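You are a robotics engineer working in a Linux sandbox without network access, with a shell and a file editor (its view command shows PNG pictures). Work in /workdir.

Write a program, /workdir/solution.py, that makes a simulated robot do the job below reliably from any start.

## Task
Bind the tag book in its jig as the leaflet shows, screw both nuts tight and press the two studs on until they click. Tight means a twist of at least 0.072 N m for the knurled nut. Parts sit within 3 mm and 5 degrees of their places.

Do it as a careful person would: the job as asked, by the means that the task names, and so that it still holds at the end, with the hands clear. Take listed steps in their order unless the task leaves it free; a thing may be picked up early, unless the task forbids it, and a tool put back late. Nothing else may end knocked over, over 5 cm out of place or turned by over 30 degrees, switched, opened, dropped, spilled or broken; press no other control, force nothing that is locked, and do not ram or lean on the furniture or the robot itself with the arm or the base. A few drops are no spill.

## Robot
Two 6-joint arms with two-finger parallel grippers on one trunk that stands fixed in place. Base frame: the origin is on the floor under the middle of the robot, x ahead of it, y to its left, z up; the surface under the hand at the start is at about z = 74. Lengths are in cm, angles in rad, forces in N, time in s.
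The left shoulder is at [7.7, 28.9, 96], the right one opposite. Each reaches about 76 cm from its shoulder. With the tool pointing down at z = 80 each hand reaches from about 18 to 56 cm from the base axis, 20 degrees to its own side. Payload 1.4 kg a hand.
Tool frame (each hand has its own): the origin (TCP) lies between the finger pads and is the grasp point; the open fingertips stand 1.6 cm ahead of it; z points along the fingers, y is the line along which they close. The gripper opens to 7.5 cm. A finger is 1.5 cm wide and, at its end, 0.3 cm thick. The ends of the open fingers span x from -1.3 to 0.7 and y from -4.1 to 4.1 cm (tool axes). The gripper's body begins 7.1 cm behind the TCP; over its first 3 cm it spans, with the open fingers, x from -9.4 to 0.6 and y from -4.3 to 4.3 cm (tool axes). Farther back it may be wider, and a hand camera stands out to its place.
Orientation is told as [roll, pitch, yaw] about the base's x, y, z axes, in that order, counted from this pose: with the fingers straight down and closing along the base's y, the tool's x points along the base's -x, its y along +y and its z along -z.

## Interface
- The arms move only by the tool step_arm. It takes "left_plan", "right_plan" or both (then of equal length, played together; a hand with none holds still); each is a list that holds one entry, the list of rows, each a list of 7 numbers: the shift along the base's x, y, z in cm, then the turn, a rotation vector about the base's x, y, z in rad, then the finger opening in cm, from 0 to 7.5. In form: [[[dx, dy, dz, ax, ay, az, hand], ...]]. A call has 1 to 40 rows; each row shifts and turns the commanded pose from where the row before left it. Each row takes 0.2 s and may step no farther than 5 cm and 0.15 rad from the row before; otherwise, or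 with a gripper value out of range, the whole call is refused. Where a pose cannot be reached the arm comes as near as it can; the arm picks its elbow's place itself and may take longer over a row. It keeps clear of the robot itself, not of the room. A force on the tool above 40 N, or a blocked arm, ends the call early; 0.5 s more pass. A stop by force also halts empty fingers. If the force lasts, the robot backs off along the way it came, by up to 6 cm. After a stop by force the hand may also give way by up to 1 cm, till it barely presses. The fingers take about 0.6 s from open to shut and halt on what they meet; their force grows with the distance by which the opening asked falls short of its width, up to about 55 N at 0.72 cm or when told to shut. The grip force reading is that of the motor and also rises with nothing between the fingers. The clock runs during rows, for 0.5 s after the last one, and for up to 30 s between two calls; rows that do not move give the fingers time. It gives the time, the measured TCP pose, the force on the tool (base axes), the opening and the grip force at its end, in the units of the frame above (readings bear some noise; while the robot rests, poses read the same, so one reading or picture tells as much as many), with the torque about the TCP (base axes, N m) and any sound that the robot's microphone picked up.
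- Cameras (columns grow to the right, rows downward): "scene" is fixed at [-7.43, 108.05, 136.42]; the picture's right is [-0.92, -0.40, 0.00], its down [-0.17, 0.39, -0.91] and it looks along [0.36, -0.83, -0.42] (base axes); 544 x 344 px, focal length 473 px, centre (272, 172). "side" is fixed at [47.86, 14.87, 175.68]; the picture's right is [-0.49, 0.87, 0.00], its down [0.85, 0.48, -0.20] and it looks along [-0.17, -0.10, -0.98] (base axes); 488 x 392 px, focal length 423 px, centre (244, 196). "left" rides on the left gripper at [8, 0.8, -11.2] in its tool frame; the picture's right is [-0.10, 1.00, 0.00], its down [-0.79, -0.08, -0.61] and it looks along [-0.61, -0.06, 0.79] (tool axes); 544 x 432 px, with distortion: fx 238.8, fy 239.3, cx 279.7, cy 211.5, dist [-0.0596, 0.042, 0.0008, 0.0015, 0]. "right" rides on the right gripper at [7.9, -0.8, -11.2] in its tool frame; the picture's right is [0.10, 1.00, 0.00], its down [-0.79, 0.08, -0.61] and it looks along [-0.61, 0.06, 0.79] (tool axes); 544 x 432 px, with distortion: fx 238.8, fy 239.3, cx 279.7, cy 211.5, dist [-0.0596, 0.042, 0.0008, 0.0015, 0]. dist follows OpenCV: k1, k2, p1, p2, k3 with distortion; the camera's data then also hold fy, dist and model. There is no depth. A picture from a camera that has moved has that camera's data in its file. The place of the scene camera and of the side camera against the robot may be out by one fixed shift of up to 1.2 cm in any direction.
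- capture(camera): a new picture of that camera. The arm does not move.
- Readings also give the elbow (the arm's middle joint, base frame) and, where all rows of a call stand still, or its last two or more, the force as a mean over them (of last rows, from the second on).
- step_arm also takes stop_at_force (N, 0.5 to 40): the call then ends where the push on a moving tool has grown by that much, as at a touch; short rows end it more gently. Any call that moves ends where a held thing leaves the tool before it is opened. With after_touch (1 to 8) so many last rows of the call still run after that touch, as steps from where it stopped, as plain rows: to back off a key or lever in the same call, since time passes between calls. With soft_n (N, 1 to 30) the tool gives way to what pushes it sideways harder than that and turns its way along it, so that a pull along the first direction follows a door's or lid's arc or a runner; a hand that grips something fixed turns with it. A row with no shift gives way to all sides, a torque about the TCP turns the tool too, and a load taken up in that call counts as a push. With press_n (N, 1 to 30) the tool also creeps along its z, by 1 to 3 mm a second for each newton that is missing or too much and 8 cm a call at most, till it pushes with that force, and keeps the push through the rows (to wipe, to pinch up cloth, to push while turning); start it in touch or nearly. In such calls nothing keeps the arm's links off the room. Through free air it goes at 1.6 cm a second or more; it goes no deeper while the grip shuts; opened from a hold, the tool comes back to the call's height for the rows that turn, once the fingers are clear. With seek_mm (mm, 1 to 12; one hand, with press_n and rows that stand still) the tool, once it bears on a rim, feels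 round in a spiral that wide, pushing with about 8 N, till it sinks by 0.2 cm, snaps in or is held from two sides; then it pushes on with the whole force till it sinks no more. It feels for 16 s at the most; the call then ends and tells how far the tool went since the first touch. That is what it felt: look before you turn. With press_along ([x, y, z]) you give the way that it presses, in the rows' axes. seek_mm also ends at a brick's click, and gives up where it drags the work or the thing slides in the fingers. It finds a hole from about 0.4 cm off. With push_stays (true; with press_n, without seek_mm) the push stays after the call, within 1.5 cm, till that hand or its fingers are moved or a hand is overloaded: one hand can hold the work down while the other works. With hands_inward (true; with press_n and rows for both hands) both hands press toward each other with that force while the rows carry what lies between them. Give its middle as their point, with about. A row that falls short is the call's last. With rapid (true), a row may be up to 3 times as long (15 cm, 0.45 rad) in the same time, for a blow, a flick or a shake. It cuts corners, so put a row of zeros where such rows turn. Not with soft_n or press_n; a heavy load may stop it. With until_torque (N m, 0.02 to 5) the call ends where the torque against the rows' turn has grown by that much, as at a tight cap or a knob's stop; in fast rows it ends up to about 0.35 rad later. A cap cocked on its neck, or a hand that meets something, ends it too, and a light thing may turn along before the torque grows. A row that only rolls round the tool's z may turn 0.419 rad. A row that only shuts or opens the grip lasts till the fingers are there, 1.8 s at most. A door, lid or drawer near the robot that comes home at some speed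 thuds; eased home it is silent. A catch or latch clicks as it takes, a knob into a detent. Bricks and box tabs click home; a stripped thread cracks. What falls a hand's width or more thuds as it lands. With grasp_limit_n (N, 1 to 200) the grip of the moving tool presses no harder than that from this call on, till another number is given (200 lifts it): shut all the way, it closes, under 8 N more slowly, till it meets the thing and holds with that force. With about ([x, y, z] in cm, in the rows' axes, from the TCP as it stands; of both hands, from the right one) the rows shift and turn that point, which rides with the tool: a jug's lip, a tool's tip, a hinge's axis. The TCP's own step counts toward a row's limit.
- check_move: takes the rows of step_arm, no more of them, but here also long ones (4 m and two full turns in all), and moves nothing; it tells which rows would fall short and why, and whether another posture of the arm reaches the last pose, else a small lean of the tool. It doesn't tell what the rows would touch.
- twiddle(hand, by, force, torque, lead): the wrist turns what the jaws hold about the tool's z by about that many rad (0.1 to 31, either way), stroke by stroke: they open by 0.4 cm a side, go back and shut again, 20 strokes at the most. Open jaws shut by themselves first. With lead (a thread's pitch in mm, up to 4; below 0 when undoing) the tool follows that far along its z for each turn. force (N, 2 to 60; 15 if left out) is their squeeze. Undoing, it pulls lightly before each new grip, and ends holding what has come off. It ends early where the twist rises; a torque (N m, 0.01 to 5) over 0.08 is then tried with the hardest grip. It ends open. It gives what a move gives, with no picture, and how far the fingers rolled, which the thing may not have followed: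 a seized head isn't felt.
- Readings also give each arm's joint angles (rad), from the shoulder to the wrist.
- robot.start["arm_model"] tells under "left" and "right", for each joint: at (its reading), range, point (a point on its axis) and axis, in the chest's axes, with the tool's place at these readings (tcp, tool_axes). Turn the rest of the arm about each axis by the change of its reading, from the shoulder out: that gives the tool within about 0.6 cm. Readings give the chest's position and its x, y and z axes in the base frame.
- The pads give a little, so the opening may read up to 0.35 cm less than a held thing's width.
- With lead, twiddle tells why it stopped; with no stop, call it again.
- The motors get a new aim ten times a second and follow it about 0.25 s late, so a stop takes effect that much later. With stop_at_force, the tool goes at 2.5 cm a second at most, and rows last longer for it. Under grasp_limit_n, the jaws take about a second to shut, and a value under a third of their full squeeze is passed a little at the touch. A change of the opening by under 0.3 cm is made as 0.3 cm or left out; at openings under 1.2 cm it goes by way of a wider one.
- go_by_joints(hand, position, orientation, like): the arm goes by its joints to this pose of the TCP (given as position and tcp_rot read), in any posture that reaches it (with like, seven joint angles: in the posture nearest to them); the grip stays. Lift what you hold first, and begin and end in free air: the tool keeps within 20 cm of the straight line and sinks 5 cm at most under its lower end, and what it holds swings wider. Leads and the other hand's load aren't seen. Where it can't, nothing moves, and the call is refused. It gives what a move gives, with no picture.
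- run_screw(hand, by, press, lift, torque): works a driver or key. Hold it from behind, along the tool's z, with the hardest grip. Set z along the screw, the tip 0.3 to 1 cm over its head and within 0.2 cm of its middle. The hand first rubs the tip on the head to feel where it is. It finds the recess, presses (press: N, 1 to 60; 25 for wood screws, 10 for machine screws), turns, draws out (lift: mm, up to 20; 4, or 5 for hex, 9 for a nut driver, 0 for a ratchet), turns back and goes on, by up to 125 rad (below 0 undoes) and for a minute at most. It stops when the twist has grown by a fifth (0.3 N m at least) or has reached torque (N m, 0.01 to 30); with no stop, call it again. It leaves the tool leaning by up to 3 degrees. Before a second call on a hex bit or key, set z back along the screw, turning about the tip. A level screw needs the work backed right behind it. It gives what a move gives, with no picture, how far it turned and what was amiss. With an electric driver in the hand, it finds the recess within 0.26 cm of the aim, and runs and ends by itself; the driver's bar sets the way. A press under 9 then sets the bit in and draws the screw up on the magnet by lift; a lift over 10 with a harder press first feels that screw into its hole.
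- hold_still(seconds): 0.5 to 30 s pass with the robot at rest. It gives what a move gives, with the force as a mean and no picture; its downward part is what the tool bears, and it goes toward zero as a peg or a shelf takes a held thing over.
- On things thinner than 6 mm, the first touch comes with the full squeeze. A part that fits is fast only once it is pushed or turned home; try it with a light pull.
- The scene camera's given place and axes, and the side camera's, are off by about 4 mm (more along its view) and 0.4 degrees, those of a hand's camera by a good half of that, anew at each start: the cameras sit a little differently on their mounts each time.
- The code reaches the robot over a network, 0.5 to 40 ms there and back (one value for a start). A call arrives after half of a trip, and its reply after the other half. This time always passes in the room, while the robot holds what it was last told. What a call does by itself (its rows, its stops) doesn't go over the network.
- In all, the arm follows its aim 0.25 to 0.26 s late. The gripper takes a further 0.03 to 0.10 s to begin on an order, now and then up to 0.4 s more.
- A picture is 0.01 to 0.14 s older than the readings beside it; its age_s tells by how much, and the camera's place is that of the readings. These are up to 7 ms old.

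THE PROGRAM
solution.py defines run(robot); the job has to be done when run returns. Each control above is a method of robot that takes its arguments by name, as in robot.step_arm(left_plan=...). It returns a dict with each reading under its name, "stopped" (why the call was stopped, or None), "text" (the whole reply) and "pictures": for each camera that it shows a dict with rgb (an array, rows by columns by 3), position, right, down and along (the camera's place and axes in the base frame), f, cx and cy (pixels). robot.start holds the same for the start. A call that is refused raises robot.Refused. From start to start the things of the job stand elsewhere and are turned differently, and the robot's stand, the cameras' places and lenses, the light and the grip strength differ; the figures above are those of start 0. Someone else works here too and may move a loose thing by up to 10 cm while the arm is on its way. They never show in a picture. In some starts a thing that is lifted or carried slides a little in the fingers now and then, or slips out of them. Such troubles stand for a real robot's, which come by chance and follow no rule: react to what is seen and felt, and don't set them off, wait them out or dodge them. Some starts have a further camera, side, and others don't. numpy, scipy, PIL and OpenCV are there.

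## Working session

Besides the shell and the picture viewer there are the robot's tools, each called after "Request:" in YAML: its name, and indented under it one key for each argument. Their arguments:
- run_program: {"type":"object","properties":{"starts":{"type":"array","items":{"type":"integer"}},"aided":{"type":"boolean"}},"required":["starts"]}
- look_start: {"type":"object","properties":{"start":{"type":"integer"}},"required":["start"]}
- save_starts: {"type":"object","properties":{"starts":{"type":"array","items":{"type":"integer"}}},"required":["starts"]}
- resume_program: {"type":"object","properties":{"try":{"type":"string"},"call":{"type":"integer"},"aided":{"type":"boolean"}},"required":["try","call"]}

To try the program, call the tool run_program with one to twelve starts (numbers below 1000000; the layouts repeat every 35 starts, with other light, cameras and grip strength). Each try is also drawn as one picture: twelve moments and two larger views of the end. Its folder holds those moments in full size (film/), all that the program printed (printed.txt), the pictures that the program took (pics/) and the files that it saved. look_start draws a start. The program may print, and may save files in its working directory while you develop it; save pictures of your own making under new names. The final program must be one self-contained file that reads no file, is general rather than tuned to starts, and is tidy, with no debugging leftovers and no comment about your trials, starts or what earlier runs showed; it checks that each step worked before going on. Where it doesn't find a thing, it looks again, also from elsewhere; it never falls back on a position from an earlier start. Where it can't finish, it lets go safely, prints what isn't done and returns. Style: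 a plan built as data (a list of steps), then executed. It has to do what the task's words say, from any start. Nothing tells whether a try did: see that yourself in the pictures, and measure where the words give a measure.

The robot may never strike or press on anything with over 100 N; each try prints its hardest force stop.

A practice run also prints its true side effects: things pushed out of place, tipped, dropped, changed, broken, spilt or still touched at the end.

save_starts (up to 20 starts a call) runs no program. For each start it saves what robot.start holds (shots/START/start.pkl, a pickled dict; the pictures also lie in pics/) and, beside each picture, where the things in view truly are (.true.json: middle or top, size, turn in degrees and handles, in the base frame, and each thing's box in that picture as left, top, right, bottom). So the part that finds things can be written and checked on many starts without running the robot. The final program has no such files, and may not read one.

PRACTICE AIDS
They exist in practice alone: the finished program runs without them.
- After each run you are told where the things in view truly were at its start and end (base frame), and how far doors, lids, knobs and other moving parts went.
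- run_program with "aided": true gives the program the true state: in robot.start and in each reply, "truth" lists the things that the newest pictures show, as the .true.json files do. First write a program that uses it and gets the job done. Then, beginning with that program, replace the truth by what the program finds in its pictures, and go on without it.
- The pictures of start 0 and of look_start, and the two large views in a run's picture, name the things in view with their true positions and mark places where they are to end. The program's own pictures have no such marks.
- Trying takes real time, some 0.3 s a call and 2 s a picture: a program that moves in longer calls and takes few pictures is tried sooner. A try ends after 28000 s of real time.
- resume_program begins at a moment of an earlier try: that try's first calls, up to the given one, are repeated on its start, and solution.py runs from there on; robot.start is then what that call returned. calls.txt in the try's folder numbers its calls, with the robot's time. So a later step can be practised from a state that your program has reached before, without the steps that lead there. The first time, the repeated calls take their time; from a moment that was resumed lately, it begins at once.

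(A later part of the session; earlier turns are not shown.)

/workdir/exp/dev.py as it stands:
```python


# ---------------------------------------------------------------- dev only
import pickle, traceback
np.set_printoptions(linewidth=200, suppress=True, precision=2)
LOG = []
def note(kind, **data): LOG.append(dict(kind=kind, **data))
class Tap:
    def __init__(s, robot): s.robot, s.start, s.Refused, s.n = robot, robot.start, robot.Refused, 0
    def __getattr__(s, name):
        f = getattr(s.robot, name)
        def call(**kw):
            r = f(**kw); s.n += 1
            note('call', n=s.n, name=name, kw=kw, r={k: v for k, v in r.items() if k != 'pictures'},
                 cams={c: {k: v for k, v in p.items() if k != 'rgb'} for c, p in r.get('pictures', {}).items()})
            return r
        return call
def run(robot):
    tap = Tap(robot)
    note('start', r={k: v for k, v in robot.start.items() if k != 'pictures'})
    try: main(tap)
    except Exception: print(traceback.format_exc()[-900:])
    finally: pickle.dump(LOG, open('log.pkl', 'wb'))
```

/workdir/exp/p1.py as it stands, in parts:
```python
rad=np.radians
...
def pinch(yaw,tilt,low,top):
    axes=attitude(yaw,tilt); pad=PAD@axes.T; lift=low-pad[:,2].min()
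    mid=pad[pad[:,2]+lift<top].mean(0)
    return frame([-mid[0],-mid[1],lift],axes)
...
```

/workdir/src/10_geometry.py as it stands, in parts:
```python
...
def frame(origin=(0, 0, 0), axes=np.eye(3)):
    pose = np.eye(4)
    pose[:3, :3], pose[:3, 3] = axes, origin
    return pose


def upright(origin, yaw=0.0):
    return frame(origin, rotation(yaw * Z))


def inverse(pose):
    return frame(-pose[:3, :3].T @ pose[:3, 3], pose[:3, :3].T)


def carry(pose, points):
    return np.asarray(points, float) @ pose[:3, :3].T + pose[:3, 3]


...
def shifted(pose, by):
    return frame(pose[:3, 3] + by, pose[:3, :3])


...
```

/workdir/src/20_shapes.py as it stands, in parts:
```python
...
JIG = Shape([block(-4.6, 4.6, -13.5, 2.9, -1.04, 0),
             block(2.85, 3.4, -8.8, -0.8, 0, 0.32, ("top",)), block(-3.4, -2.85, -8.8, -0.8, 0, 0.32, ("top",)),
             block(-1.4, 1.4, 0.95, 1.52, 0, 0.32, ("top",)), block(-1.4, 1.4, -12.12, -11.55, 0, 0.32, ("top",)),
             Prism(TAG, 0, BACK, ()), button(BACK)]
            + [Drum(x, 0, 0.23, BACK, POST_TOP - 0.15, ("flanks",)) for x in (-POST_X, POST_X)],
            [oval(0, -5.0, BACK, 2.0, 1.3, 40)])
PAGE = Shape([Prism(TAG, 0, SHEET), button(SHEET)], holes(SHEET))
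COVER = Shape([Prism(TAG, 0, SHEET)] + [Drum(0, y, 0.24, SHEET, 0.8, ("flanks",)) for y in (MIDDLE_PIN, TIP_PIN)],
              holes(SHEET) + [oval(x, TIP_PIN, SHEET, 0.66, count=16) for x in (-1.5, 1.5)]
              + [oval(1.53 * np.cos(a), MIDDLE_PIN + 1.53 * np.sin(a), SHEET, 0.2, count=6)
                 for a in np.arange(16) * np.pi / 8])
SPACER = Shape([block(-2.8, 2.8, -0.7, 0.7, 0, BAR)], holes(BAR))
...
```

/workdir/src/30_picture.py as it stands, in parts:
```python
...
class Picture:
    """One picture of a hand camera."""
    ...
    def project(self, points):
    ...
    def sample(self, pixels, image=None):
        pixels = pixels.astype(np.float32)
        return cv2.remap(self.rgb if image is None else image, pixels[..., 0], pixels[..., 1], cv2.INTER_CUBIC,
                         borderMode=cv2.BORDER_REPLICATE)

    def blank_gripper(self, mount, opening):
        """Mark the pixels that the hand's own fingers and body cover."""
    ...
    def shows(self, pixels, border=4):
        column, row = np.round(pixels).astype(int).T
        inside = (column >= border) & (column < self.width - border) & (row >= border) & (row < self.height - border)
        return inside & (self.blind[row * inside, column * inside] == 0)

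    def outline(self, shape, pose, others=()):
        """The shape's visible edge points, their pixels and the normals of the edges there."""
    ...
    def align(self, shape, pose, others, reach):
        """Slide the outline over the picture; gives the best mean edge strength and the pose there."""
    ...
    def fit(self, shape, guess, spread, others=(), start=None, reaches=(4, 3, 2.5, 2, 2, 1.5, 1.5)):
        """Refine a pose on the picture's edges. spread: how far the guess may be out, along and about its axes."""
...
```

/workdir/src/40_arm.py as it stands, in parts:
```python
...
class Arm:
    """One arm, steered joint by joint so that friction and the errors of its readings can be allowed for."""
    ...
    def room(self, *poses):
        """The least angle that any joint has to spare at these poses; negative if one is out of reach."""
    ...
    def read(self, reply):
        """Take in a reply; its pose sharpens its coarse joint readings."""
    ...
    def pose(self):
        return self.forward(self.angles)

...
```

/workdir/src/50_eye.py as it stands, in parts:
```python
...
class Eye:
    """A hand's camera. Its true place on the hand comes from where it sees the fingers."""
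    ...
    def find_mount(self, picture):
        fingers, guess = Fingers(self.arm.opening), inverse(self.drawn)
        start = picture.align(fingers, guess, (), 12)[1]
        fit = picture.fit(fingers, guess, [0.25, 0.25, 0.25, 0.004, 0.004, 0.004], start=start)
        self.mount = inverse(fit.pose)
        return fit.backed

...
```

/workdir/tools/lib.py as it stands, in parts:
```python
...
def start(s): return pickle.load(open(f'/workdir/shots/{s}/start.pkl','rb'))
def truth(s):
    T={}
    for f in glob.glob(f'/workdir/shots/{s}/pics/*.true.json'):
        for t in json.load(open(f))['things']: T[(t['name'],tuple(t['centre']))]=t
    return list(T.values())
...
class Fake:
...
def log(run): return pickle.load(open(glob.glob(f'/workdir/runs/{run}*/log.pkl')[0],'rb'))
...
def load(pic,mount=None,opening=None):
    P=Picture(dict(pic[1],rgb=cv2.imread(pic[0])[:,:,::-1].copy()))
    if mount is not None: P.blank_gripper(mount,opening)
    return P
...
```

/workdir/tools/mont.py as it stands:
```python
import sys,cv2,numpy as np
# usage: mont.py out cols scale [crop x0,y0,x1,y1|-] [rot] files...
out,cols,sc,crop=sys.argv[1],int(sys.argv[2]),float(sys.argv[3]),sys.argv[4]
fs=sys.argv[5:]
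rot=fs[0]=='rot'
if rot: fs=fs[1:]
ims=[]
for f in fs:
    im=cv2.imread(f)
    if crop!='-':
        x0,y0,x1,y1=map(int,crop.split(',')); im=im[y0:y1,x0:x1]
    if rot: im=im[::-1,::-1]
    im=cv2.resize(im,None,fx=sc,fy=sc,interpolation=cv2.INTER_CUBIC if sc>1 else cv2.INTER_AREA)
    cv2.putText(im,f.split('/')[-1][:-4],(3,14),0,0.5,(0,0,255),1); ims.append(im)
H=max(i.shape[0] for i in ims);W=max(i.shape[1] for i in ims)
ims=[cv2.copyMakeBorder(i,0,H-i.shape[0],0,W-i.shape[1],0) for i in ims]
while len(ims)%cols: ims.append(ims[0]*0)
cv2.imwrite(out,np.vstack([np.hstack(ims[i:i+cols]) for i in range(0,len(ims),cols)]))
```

View /workdir/v/a.png

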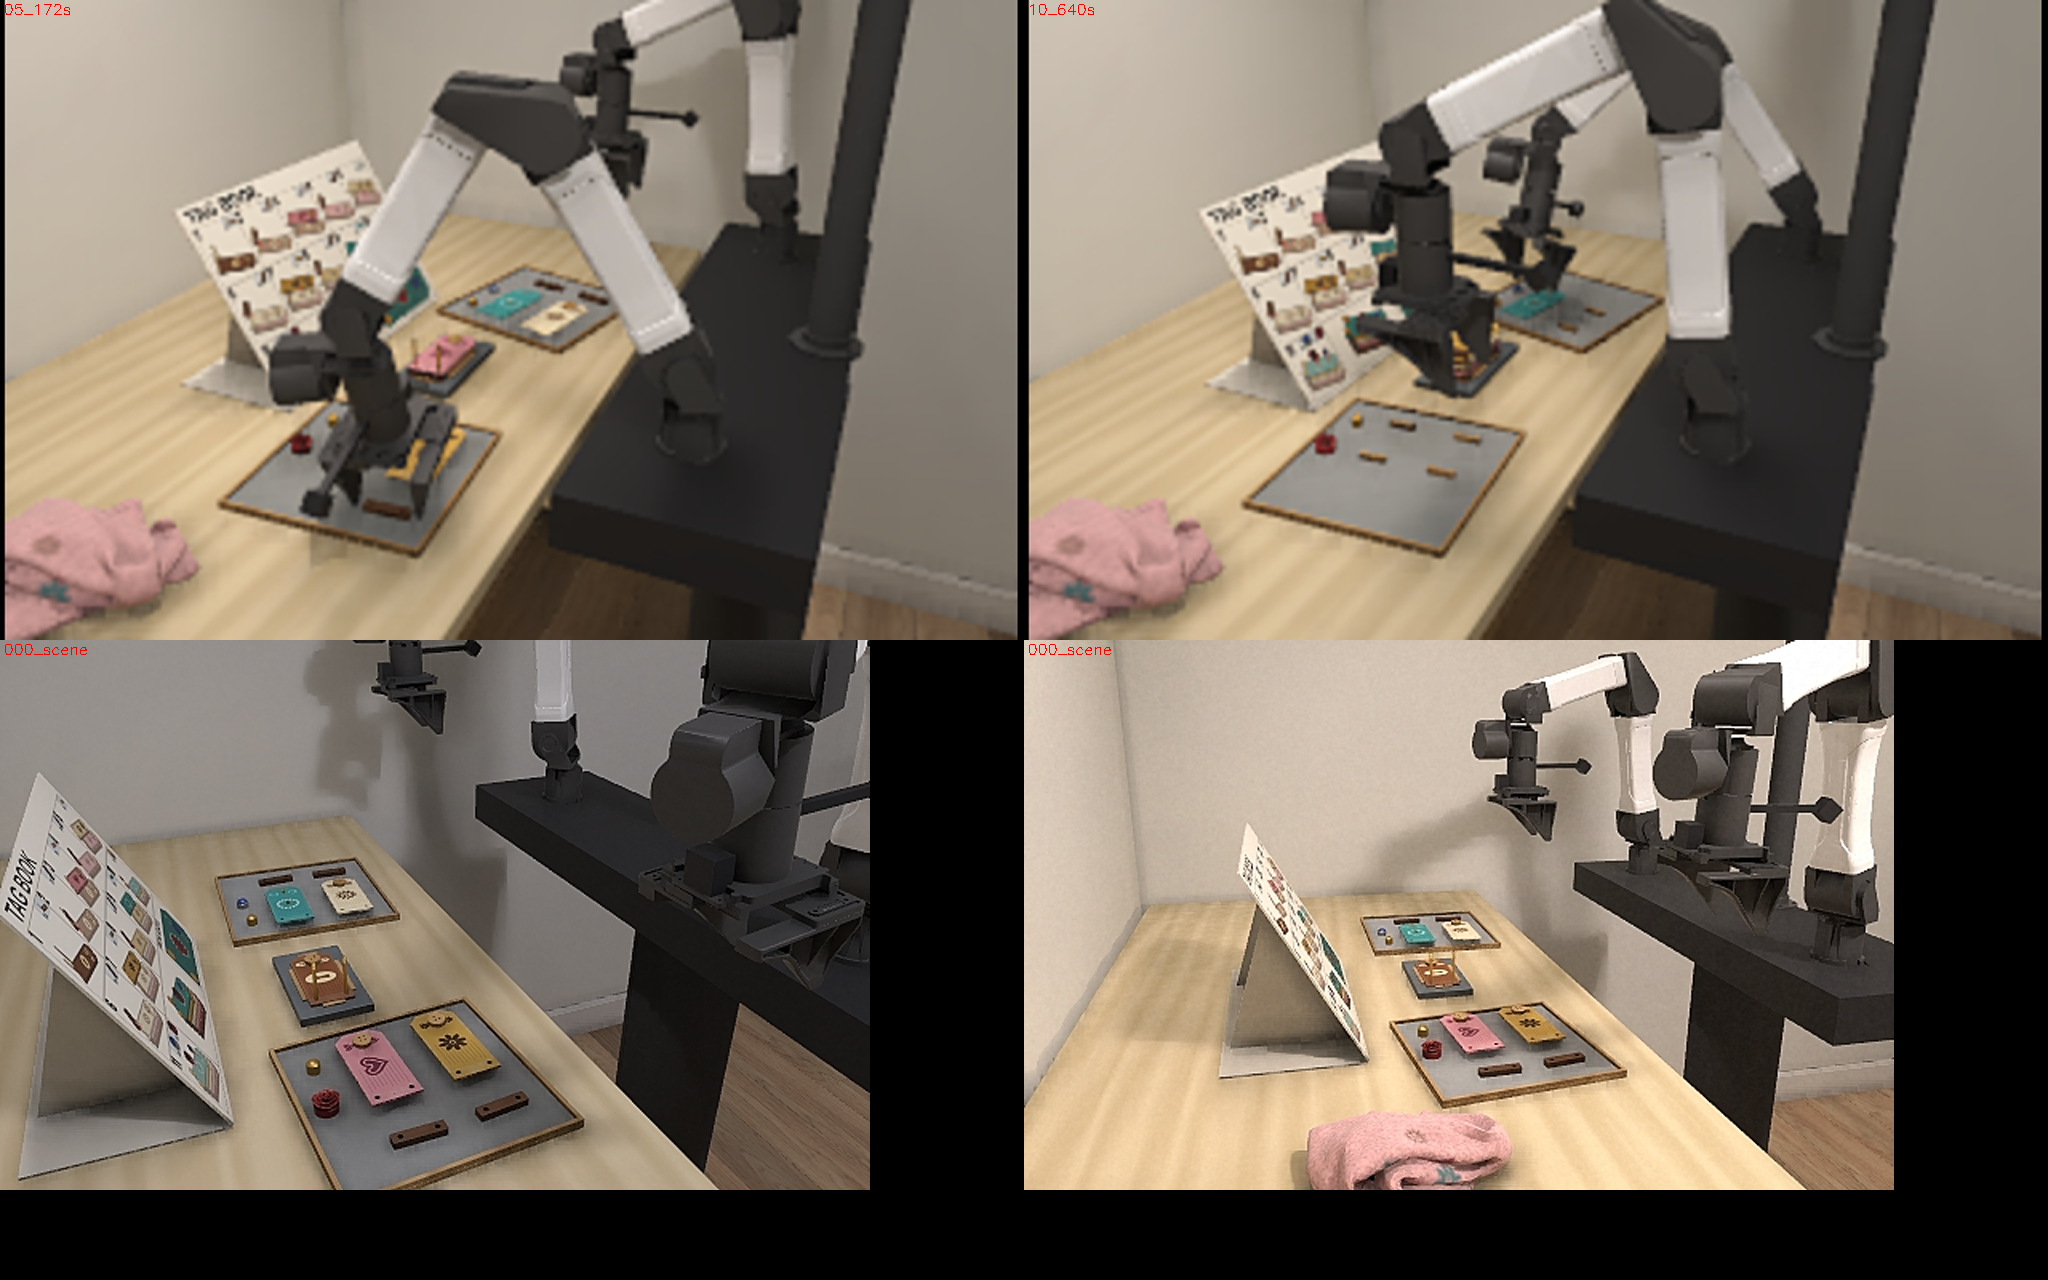

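```bash
cd /workdir; python3 tools/mont.py v/a.png 5 0.72 - rot $(for s in 1 3 6 9 12 15 18 21 25 28; do echo shots/$s/pics/000_left.png shots/$s/pics/000_right.png; done)
```

```text
(no output)
```

View /workdir/v/a.png

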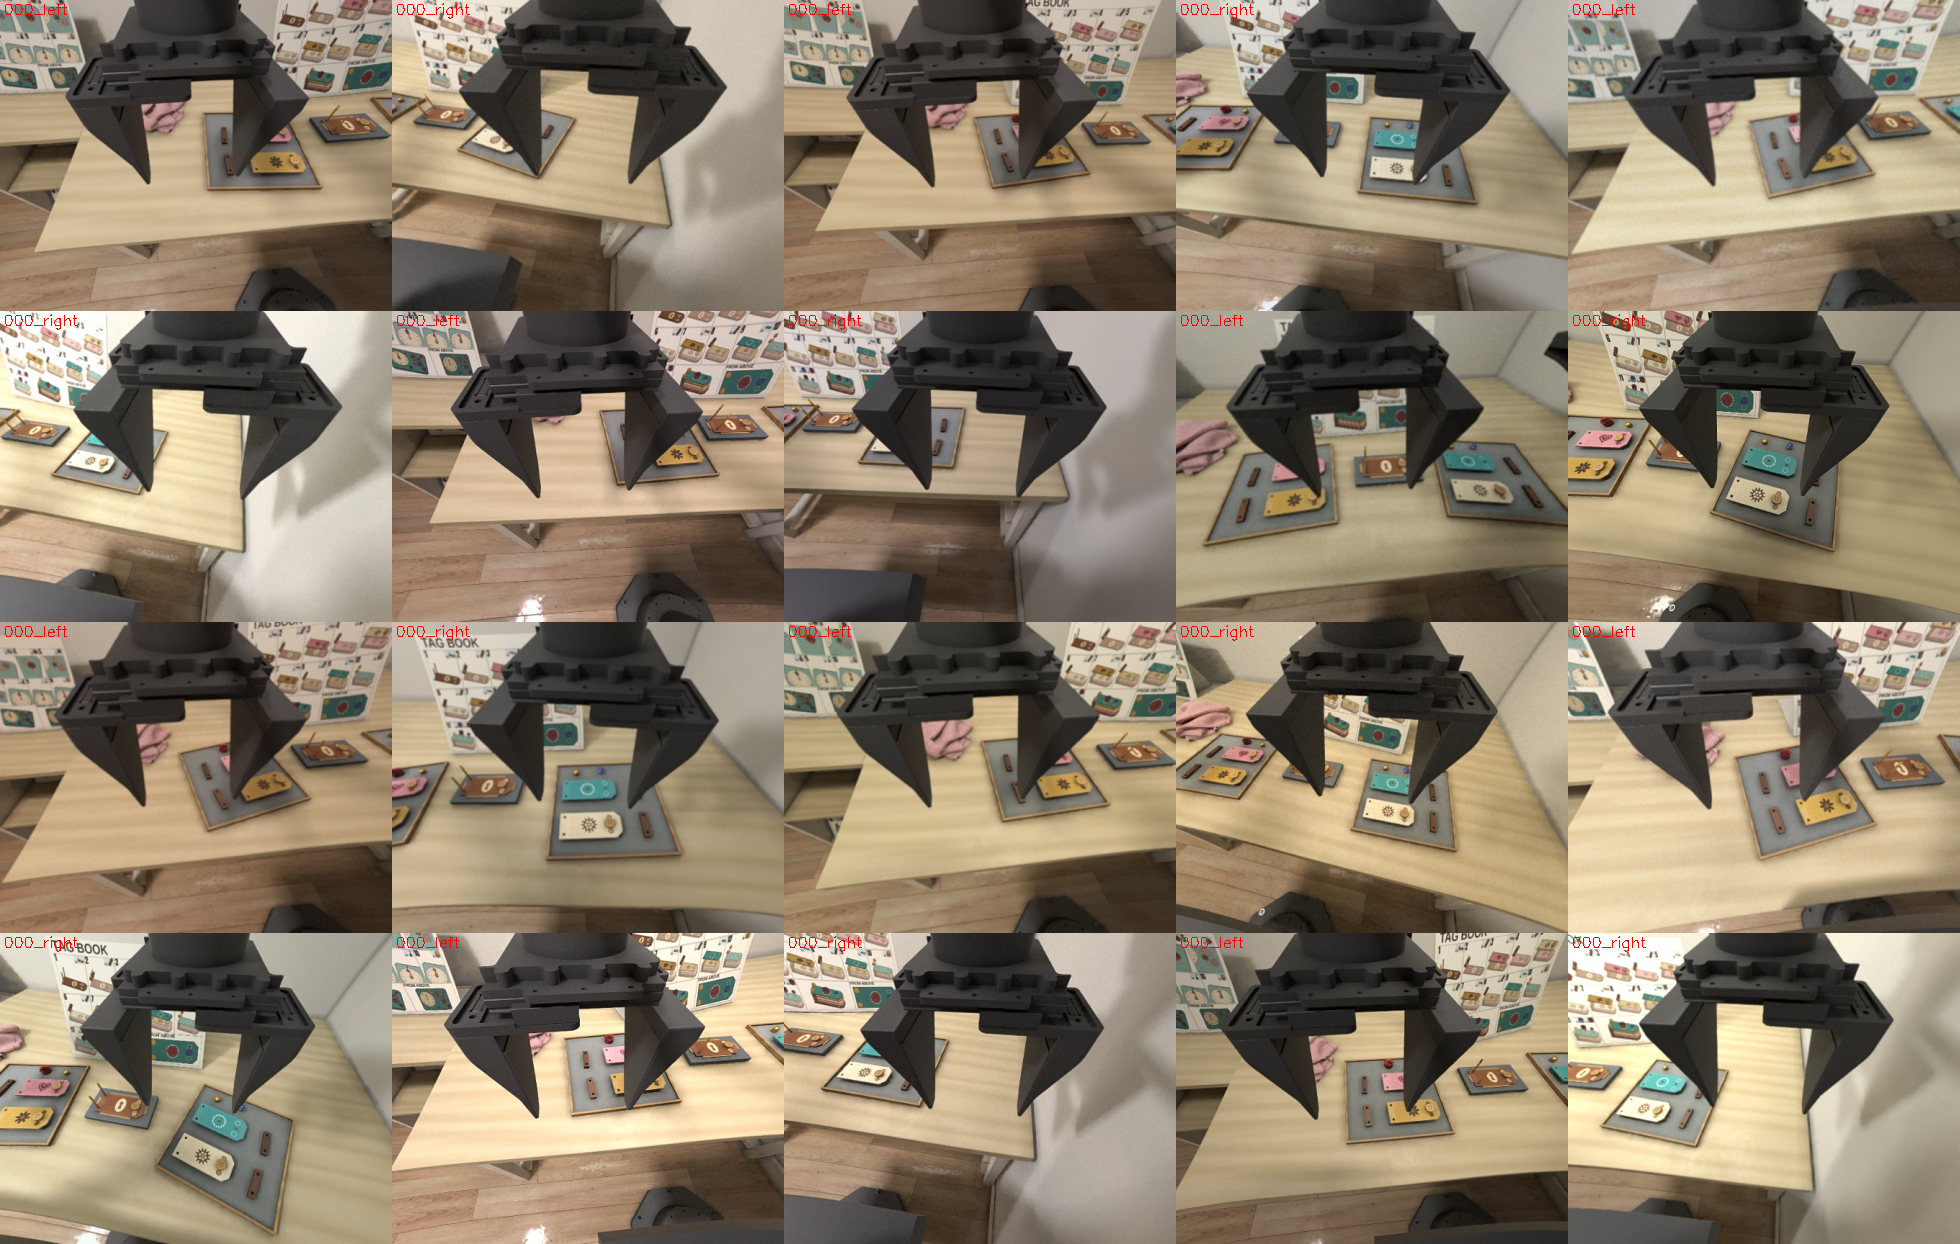

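```bash
cd /workdir/tools; cat > col.py <<'EOF'
from lib import *
def tints(rgb):
    l=np.log(np.maximum(rgb,0)+8); return np.stack([l[...,0]-l[...,1],l[...,2]-l[...,1],l.mean(-1)],-1)
out={}
for s in range(35):
    st=start(s)
    for h in('left','right'):
        A=Arm(Fake(st),h); E=Eye(A); P=Picture(st['pictures'][h]); E.find_mount(P); P.blank_gripper(E.mount,A.opening); cam=A.pose@E.mount
        xs,ys=np.mgrid[28:64:.5,-48:48:.5]; pix=P.project(carry(inverse(cam),np.stack([xs,ys,0*xs+74],-1))); ok=P.shows(pix.reshape(-1,2)); t=tints(P.sample(pix)).reshape(-1,3)[ok]
        ref=np.median(t[t[:,2]>np.median(t[:,2])],0); out.setdefault('table',[]).append(ref)
        for th in json.load(open(f'/workdir/shots/{s}/pics/000_{h}.true.json'))['things']:
            n=th['name']; S={'sp':SPACER,'te':COVER,'kn':NUT,'re':ROSE,'bl':JEWEL,'bi':JIG}.get(n[:2],PAGE if n.endswith('page') else None)
            if S is None or 'size' not in th: continue
            T=upright([*th['centre'][:2],75.4 if S is JIG else th['foot_top_z'][0]],np.radians(th['yaw']+90))@frame([0,0 if th['size'][0]<3 else 5.3,0])
            g=inverse(cam)@T; b=np.array(th['box'],float); c=P.project(carry(inverse(cam),[th['centre']]))[0]; g=shifted(g,np.r_[((b[:2]+b[2:])/2-c)*g[2,3]/239,0])
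            f=P.fit(S,g,[1,1,2,.05,.05,.05] if th['size'][1]>3 else [1,1,.3,.005,.005,.005],start=P.align(S,g,(),4)[1])
            if f.backed<.7 or f.count<.6*len(Picture.outline(Picture(st['pictures'][h]),S,f.pose)[0]): continue
            def face(x,y,z,nm):
                xs,ys=np.meshgrid(np.linspace(*x,9),np.linspace(*y,9)); px=P.project(carry(f.pose,np.stack([xs,ys,0*xs+z],-1))); ok=P.shows(px.reshape(-1,2))
                if ok.mean()>.5: out.setdefault(nm,[]).append(np.median(tints(P.sample(px)).reshape(-1,3)[ok],0)-ref)
            if S is JIG: face((-2.3,2.3),(-8,-1),.4,'back'); face((-4.2,-3.7),(-12,2),0,'plate')
            elif S in(PAGE,COVER): face((-2.4,2.4),(-8,.5),.3,n); face((-3.9,-3.5),(-8,.5),-.9,'floor'); S is PAGE and face((-.6,.6),(-9.7,-8.5),1.04,'button')
            elif S is SPACER: face((-2.3,2.3),(-.4,.4),.8,n)
            else: face((-.4,.4),(-.4,.4),1.1,n)
for k,v in out.items(): v=np.array(v); print('%-18s'%k,len(v),np.median(v,0).round(2),v.std(0).round(2),v.min(0).round(2),v.max(0).round(2))
EOF
python3 col.py
```

```text
Traceback (most recent call last):
  File "/workdir/tools/col.py", line 15, in <module>
    g=inverse(cam)@T; b=np.array(th['box'],float); c=P.project(carry(inverse(cam),[th['centre']]))[0]; g=shifted(g,np.r_[((b[:2]+b[2:])/2-c)*g[2,3]/239,0])
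                                 ~~^^^^^^^
KeyError: 'box'
```

```bash
cd /workdir/tools; head -c 700 ../shots/0/pics/000_left.true.json; k=$(python3 -c "
import json; t=json.load(open('/workdir/shots/0/pics/000_left.true.json'))['things'][0]; print([k for k in t if 'box' in k][0])"); sed -i "s/th\['box'\]/th['$k']/" col.py; python3 col.py
```

```text
{"time_s": 0.0, "things": [{"name": "spacer bar", "centre": [46.1, 40.1, 75.0], "size": [1.4, 5.6, 0.8], "yaw": -91.0, "tilt": 0, "foot_top_z": [74.6, 75.4], "box": [470, 178, 498, 210]}, {"name": "pink page", "centre": [46.8, 28.9, 76.0], "size": [12.4, 5.6, 1.1], "yaw": -87.0, "tilt": 0, "foot_top_z": [75.5, 76.5], "box": [372, 183, 458, 218]}, {"name": "spacer bar", "centre": [34.5, -25.5, 75.0], "size": [1.4, 5.6, 0.8], "yaw": -105.0, "tilt": 0, "foot_top_z": [74.6, 75.4], "box": [50, 126, 77, 164]}, {"name": "cream page", "centre": [37.2, -14.6, 76.0], "size": [12.4, 5.6, 1.1], "yaw": -104.0, "tilt": 0, "foot_top_z": [75.5, 76.5], "box": [92, 136, 178, 182]}, {"name": "spacer bar", "cenTraceback (most recent call last):
  File "/workdir/tools/col.py", line 15, in <module>
    g=inverse(cam)@T; b=np.array(th['box'],float); c=P.project(carry(inverse(cam),[th['centre']]))[0]; g=shifted(g,np.r_[((b[:2]+b[2:])/2-c)*g[2,3]/239,0])
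                                 ~~^^^^^^^
KeyError: 'box'
```

```bash
cd /workdir/tools; sed -i "s/'size' not in th/'size' not in th or 'box' not in th/" col.py; python3 col.py
```

```text
table              70 [ 0.09 -0.2   5.23] [0.03 0.03 0.08] [-0.03 -0.27  5.07] [ 0.2  -0.12  5.45]
spacer bar         133 [ 0.17 -0.02 -0.77] [0.02 0.03 0.16] [ 0.11 -0.07 -1.19] [ 0.22  0.07 -0.44]
pink page          25 [0.23 0.24 0.05] [0.03 0.01 0.08] [ 0.17  0.22 -0.1 ] [0.27 0.24 0.15]
floor              145 [-0.1   0.17 -0.41] [0.01 0.01 0.16] [-0.12  0.15 -0.91] [-0.06  0.19 -0.12]
button             111 [ 0.12 -0.15 -0.17] [0.03 0.06 0.19] [-0.02 -0.36 -0.74] [0.25 0.2  0.18]
cream page         46 [-0.02  0.04  0.11] [0.02 0.03 0.11] [-0.09  0.02 -0.23] [-0.01  0.16  0.27]
gold page          41 [ 0.11 -0.34 -0.16] [0.01 0.02 0.11] [ 0.1  -0.39 -0.42] [ 0.14 -0.3  -0.05]
teal front cover   38 [-0.64  0.18 -0.33] [0.03 0.01 0.1 ] [-0.69  0.17 -0.57] [-0.57  0.19 -0.2 ]
knurled nut        64 [ 0.06 -0.23 -0.15] [0.03 0.06 0.1 ] [-0.02 -0.4  -0.43] [ 0.12 -0.13  0.09]
red rose stud      12 [ 0.73  0.18 -1.22] [0.06 0.03 0.17] [ 0.59  0.1  -1.61] [ 0.82  0.21 -1.14]
blue jewel stud    26 [-0.24  0.58 -0.57] [0.03 0.04 0.1 ] [-0.31  0.5  -0.76] [-0.18  0.66 -0.39]
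back               29 [ 0.28 -0.1  -0.57] [0.01 0.03 0.1 ] [ 0.26 -0.16 -0.81] [ 0.31 -0.06 -0.4 ]
plate              29 [-0.13  0.21 -0.43] [0.01 0.01 0.1 ] [-0.14  0.2  -0.67] [-0.11  0.23 -0.28]
```

```bash
cd /workdir/tools; cat > r4.py <<'EOF'
from lib import *
exec(open('../exp/p1.py').read().split('def level')[0])
st=start(0); A=Arm(Fake(st),'left'); B=Arm(Fake(st),'right')
FL=[(-90,-20),(-90,-25),(-90,-30),(90,20),(90,25),(90,30),(-90,-35),(-90,-40),(90,35),(-90,-45),(-90,-10),(-90,0),(90,10),(90,0)]
for s in range(35):
    T=truth(s); j=[t['centre'][:2] for t in T if t['name'] in('binding jig','back cover')]
    if not j:
        m=np.mean([t['centre'][:2] for t in T if 'tray' in t['name']],0); j=[[round((m[0]+3.5-42)/5)*5+42,round((m[1]-1)/5)*5+1 if s!=6 else 6]]
    jx,jy=j[0]
    if jx<52: continue
    J=frame([jx,jy+5.3,75.4]); out=[]
    def ok(arm,c,T,off=0): g=frame([0,off,0])@pinch(rad(c[0]),rad(c[1]),0,.5); return arm.room(T@g,shifted(T@g,[0,0,8]))>0
    ins=[c for c in FL if ok(A,c,J)]
    for t in sorted(T,key=lambda t:t['name']):
        n=t['name']
        if not any(k in n for k in('spacer bar','pink','gold','cream','teal','nut','stud')): continue
        P=upright([*t['centre'][:2],t['foot_top_z'][0]],rad(t['yaw']+90))@frame([0,0 if t['size'][0]<3 else 5.3,0]); left=P[1,3]>jy; arm=A if left else B
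        if 'nut' in n or 'stud' in n:
            r=np.arctan2(*(P[:3,3]-arm.points[0])[1::-1]); c=[tl for tl in(-10,-15,-20,-25,-30,-35,-40,-45) if ok(arm,(np.degrees(r),tl),frame(P[:3,3]))]; out.append('%s%s'%(n[0],c[0] if c else '!!'))
        elif left: c=[c for c in ins if ok(A,c,P)]; c2=[c for c in FL if ok(A,c,P)]; out.append('%s%s'%(n[:2],c[0][1] if c else '!!%s'%c2))
        else:
            off=0 if 'spacer' in n else -5; R=frame([jx-12,jy+5.3,74]); c=[(-y,tl) for y,tl in FL if ok(B,(-y,tl),P,off) and ok(B,(-y,tl),R,off)]; out.append('R%s%s'%(n[:2],c[0][1] if c else '!!'))
    print(s,jx,jy,'ins',[c[1] for c in ins][:4],*out)
EOF
python3 r4.py
```

```text
Traceback (most recent call last):
  File "/workdir/tools/r4.py", line 17, in <module>
    P=upright([*t['centre'][:2],t['foot_top_z'][0]],rad(t['yaw']+90))@frame([0,0 if t['size'][0]<3 else 5.3,0]); left=P[1,3]>jy; arm=A if left else B
                                ~^^^^^^^^^^^^^^
KeyError: 'foot_top_z'
```

```bash
cd /workdir && ls && wc -l src/* exp/* tools/* && cat build.sh && cat src/00_head.py src/10_geometry.py src/20_shapes.py
```

```text
__pycache__
build.sh
exp
pics
runs
shots
solution.py
src
start0
tools
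v
       5 src/00_head.py
      72 src/10_geometry.py
     169 src/20_shapes.py
     126 src/30_picture.py
     248 src/40_arm.py
      53 src/50_eye.py
      30 exp/base.py
      23 exp/dev.py
      83 exp/p1.py
      30 exp/p2.py
       9 exp/x1.py
      16 exp/x10.py
      12 exp/x11.py
      12 exp/x12.py
      26 exp/x13.py
      17 exp/x2.py
      28 exp/x3.py
      27 exp/x4.py
      18 exp/x5.py
      29 exp/x6.py
       7 exp/x7.py
      17 exp/x8.py
       9 exp/x9.py
       7 tools/a1.py
      10 tools/a2.py
       6 tools/a3.py
      12 tools/a4.py
      16 tools/b1.py
      22 tools/b2.py
      19 tools/b3.py
      15 tools/b4.py
      42 tools/bundle.py
       9 tools/c1.py
      25 tools/col.py
     177 tools/e1.pkl
      25 tools/e1.py
      24 tools/e2.py
      21 tools/f1.py
      23 tools/f2.py
      12 tools/f3.pkl
      58 tools/f3.py
      56 tools/g0.py
   13368 tools/g1.pkl
      44 tools/g1.py
    6496 tools/g2.pkl
      32 tools/g2.py
      10 tools/j1.py
      17 tools/k1.py
      16 tools/k2.py
      43 tools/kin.py
      44 tools/lib.py
       9 tools/ls.py
      18 tools/mont.py
      10 tools/r2.py
      20 tools/r3.py
      23 tools/r4.py
      13 tools/reach.py
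       4 tools/sf.py
       0 tools/short.py
       8 tools/tr.py
   21820 total
#!/bin/bash
# usage: build.sh exp/file.py  -> dev build with that main
cd /workdir; cat src/[0-6]*.py exp/dev.py "$@" > solution.py; python3 -m py_compile solution.py && wc -l solution.py
"""Bind the tag book."""
import cv2
import numpy as np
from scipy.optimize import least_squares
from scipy.spatial.transform import Rotation


# ---------------------------------------------------------------- geometry

X, Y, Z = np.eye(3)
DOWN = np.diag([-1.0, 1.0, -1.0])       # tool axes with the fingers straight down


def rotation(vector):
    return cv2.Rodrigues(np.asarray(vector, float).reshape(3, 1))[0]


def rotation_vector(matrix):
    return Rotation.from_matrix(matrix).as_rotvec()


def frame(origin=(0, 0, 0), axes=np.eye(3)):
    pose = np.eye(4)
    pose[:3, :3], pose[:3, 3] = axes, origin
    return pose


def upright(origin, yaw=0.0):
    return frame(origin, rotation(yaw * Z))


def inverse(pose):
    return frame(-pose[:3, :3].T @ pose[:3, 3], pose[:3, :3].T)


def carry(pose, points):
    return np.asarray(points, float) @ pose[:3, :3].T + pose[:3, 3]


def nudge(twist):
    """The small motion for a twist (shift, then rotation vector)."""
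    return frame(twist[:3], rotation(twist[3:]))


def twist_of(pose):
    return np.r_[pose[:3, 3], rotation_vector(pose[:3, :3])]


def shifted(pose, by):
    return frame(pose[:3, 3] + by, pose[:3, :3])


def difference(goal, pose):
    """Shift and turn, in the common outer axes, that take pose to goal."""
    return np.r_[goal[:3, 3] - pose[:3, 3], rotation_vector(goal[:3, :3] @ pose[:3, :3].T)]


def between(first, second, share):
    step = share * difference(second, first)
    return frame(first[:3, 3] + step[:3], rotation(step[3:]) @ first[:3, :3])


def yaw_of(pose):
    return np.arctan2(pose[1, 0] - pose[0, 1], pose[0, 0] + pose[1, 1])


def lean_of(pose):
    return np.arccos(np.clip(pose[2, 2], -1, 1))


def unit(vectors):
    return vectors / (np.linalg.norm(vectors, axis=-1, keepdims=True) + 1e-12)


def attitude(yaw, tilt):
    """Tool axes: tilted about the closing line (positive raises the camera), then turned about the vertical."""
    return rotation(yaw * Z) @ rotation(tilt * Y) @ DOWN


# ---------------------------------------------------------------- shapes
# An edge is sampled as rows of (point, direction).

def line(start, end, spacing=0.25):
    start, end = np.array(start, float), np.array(end, float)
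    length = np.linalg.norm(end - start)
    margin = min(0.2, length / 3) / length
    shares = np.linspace(margin, 1 - margin, max(2, int(length / spacing)))[:, None]
    return np.hstack([start + shares * (end - start), 0 * shares + unit(end - start)])


def oval(x, y, z, half_x, half_y=None, count=24):
    half_y = half_y or half_x
    angle = (np.arange(count) + 0.5) * 2 * np.pi / count
    along = unit(np.c_[-half_x * np.sin(angle), half_y * np.cos(angle), 0 * angle])
    return np.c_[x + half_x * np.cos(angle), y + half_y * np.sin(angle), z + 0 * angle, along]


class Prism:
    """An upright convex solid; its corners run anticlockwise."""

    def __init__(self, corners, foot, top, show=("top", "foot")):
        self.corners, self.foot, self.top, self.show = np.array(corners, float), foot, top, show
        ahead = np.roll(self.corners, -1, axis=0)
        outward = unit((ahead - self.corners)[:, ::-1] * [1, -1])
        self.normals = np.vstack([np.c_[outward, np.zeros(len(outward))], Z, -Z])
        self.levels = np.r_[(outward * self.corners).sum(1), top, -foot]
        sides = [line([*a, top], [*b, top]) for a, b in zip(self.corners, ahead) if show]
        self.rim = np.vstack(sides) if sides else np.zeros((0, 6))

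    def hides(self, points, eye, margin):
        """Which points the solid, grown by margin, hides from the eye."""
        room = self.levels + margin - self.normals @ eye
        rate = (points - eye) @ self.normals.T
        with np.errstate(divide="ignore", invalid="ignore"):
            share = room / rate
        enter = np.where(rate < 0, share, 0).max(1)
        leave = np.where(rate >= 0, share, 1).min(1)
        return enter < np.minimum(leave, 1)

    def edges(self, eye, focal):
        """The edges that face the eye and stand apart from each other in its picture."""
        sight = eye - self.rim[:, :3]
        distance = np.linalg.norm(sight, axis=1)
        outward = np.cross(self.rim[:, 3:], Z)
        side_px = (self.top - self.foot) * focal * (sight * outward).sum(1) / distance ** 2
        found = [self.rim[(side_px < 0.4) | (side_px > 2.5)]] if "top" in self.show else []
        if "foot" in self.show:
            found.append(self.rim[side_px > 2.5] - [0, 0, self.top - self.foot, 0, 0, 0])
        return found


class Drum(Prism):
    """An upright cylinder; its brim is the near half of its top edge."""

    def __init__(self, x, y, radius, foot, top, show=("top", "foot", "flanks")):
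        super().__init__(oval(x, y, 0, radius, count=16)[:, :2], foot, top, ())
        self.middle, self.radius, self.show = np.array([x, y]), radius, show
        self.rim = oval(x, y, top, radius, count=32)

    def edges(self, eye, focal):
        found = super().edges(eye, focal)
        towards = eye[:2] - self.middle
        if "brim" in self.show:
            found.append(self.rim[(self.rim[:, :2] - self.middle) @ towards > 0])
        away = np.linalg.norm(towards)
        if "flanks" in self.show and away > 0.25 * abs(eye[2] - self.top) + self.radius:
            for angle in np.arctan2(towards[1], towards[0]) + np.arccos(self.radius / away) * np.array([1, -1]):
                x, y = self.middle + self.radius * np.array([np.cos(angle), np.sin(angle)])
                found.append(line([x, y, self.foot], [x, y, self.top], 0.15))
        return found


class Dome:
    """The cap of a ball on the upright axis."""

    def __init__(self, radius, foot, top):
        self.foot, self.ball = foot, (radius ** 2 + (top - foot) ** 2) / (2 * (top - foot))
        self.middle, self.rim = (top - self.ball) * Z, oval(0, 0, foot, radius, count=32)

    def hides(self, points, eye, margin):
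        sight = unit(eye - points)
        along = np.maximum(0, ((self.middle - points) * sight).sum(1))
        nearest = points + along[:, None] * sight
        return (np.linalg.norm(nearest - self.middle, axis=1) < self.ball + margin / 6) & (nearest[:, 2] > self.foot)

    def edges(self, eye, focal):
        sight, share = unit(eye - self.middle), self.ball / np.linalg.norm(eye - self.middle)
        across = unit(np.cross(Z, sight))
        axes = np.array([across, np.cross(sight, across), sight])
        ring = oval(0, 0, share * self.ball, self.ball * np.sqrt(1 - share ** 2), count=40)
        ring = np.hstack([self.middle + ring[:, :3] @ axes, ring[:, 3:] @ axes])
        return [self.rim, ring[ring[:, 2] > self.foot]]


def block(x0, x1, y0, y1, foot, top, show=("top", "foot")):
    return Prism([(x0, y0), (x1, y0), (x1, y1), (x0, y1)], foot, top, show)


class Shape:
    """Solids and flat marks that move as one."""

    def __init__(self, solids, marks=()):
        self.solids, self.marks = list(solids), list(marks)

    def hides(self, points, eye, margin):
        return np.any([solid.hides(points, eye, margin) for solid in self.solids], axis=0)

    def edges(self, eye, focal):
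        found = np.vstack([edge for solid in self.solids for edge in solid.edges(eye, focal)] + self.marks)
        return found[~self.hides(found[:, :3], eye, -0.03)]


# Frames: the jig's origin is on its plate midway between the posts; that of a page or bar is on its underside
# midway between the holes; y points from the tag's tip to its holes. Round parts have it in the middle of the foot.
POST_X, POST_TOP, THREAD = 1.9, 5.7, 0.9
BACK, SHEET, BAR, WIDTH = 0.4, 0.3, 0.8, 5.6
MIDDLE_PIN, TIP_PIN, PIN_TOP = -5.0, -9.2, 0.9
TAG = [(-2.8, 0.9), (-2.8, -10.3), (-1.6, -11.5), (1.6, -11.5), (2.8, -10.3), (2.8, 0.9)]


def holes(z):
    return [oval(x, 0, z, 0.27, count=10) for x in (-POST_X, POST_X)]


def button(z):
    return Drum(0, -9.1, 1.1, z, z + 0.74, ("top",))


JIG = Shape([block(-4.6, 4.6, -13.5, 2.9, -1.04, 0),
             block(2.85, 3.4, -8.8, -0.8, 0, 0.32, ("top",)), block(-3.4, -2.85, -8.8, -0.8, 0, 0.32, ("top",)),
             block(-1.4, 1.4, 0.95, 1.52, 0, 0.32, ("top",)), block(-1.4, 1.4, -12.12, -11.55, 0, 0.32, ("top",)),
             Prism(TAG, 0, BACK, ()), button(BACK)]
            + [Drum(x, 0, 0.23, BACK, POST_TOP - 0.15, ("flanks",)) for x in (-POST_X, POST_X)],
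            [oval(0, -5.0, BACK, 2.0, 1.3, 40)])
PAGE = Shape([Prism(TAG, 0, SHEET), button(SHEET)], holes(SHEET))
COVER = Shape([Prism(TAG, 0, SHEET)] + [Drum(0, y, 0.24, SHEET, 0.8, ("flanks",)) for y in (MIDDLE_PIN, TIP_PIN)],
              holes(SHEET) + [oval(x, TIP_PIN, SHEET, 0.66, count=16) for x in (-1.5, 1.5)]
              + [oval(1.53 * np.cos(a), MIDDLE_PIN + 1.53 * np.sin(a), SHEET, 0.2, count=6)
                 for a in np.arange(16) * np.pi / 8])
SPACER = Shape([block(-2.8, 2.8, -0.7, 0.7, 0, BAR)], holes(BAR))
NUT = Shape([Drum(0, 0, 0.75, 0, 1.14, ("foot", "flanks")), Dome(0.75, 1.14, 1.53)])
ROSE = Shape([Drum(0, 0, 1.26, 0, 0.92, ("brim", "foot", "flanks"))])
JEWEL = Shape([Drum(0, 0, 0.9, 0, 0.85), Dome(0.745, 0.85, 1.4)])

# A finger's outline in the tool frame, y counted outward from its pad: down its back, over its tip, up its slant.
FINGER = np.array([(0.64, 1.80, -3.74), (0.65, 1.13, -2.17), (0.63, 0.74, -1.21), (0.62, 0.53, 0.08),
                   (0.63, 0.25, 1.53), (0.54, 0.02, 1.55), (-0.39, 0.01, 1.52), (-0.64, 0.01, 1.38),
                   (-1.68, 0.00, 0.16), (-2.59, 0.06, -0.83), (-4.12, 0.17, -2.53)])
FINGER_ROOT = np.array([(0.65, 3.0, -6.0), (0.65, 3.0, -7.3), (0.65, 0.0, -7.3), (-7.0, 0.0, -5.6)])
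GRIPPER_BODY = np.array([(0.7, -9.0, -6.3), (0.7, 9.0, -6.3), (-9.0, 9.0, -7.0), (-9.0, -9.0, -7.0),
                         (-4.0, -9.0, -14.0), (-4.0, 9.0, -14.0)])


def finger_points(points, opening, side):
    return (points + [0, opening / 2, 0]) * [1, side, 1]


class Fingers:
    """The outline of both fingers as the hand's own camera sees it."""

    def __init__(self, opening):
        chains = [finger_points(FINGER, opening, side) for side in (-1, 1)]
        self.outline = np.vstack([line(a, b, 0.15) for chain in chains for a, b in zip(chain, chain[1:])])

    def edges(self, eye, focal):
        return self.outline
```

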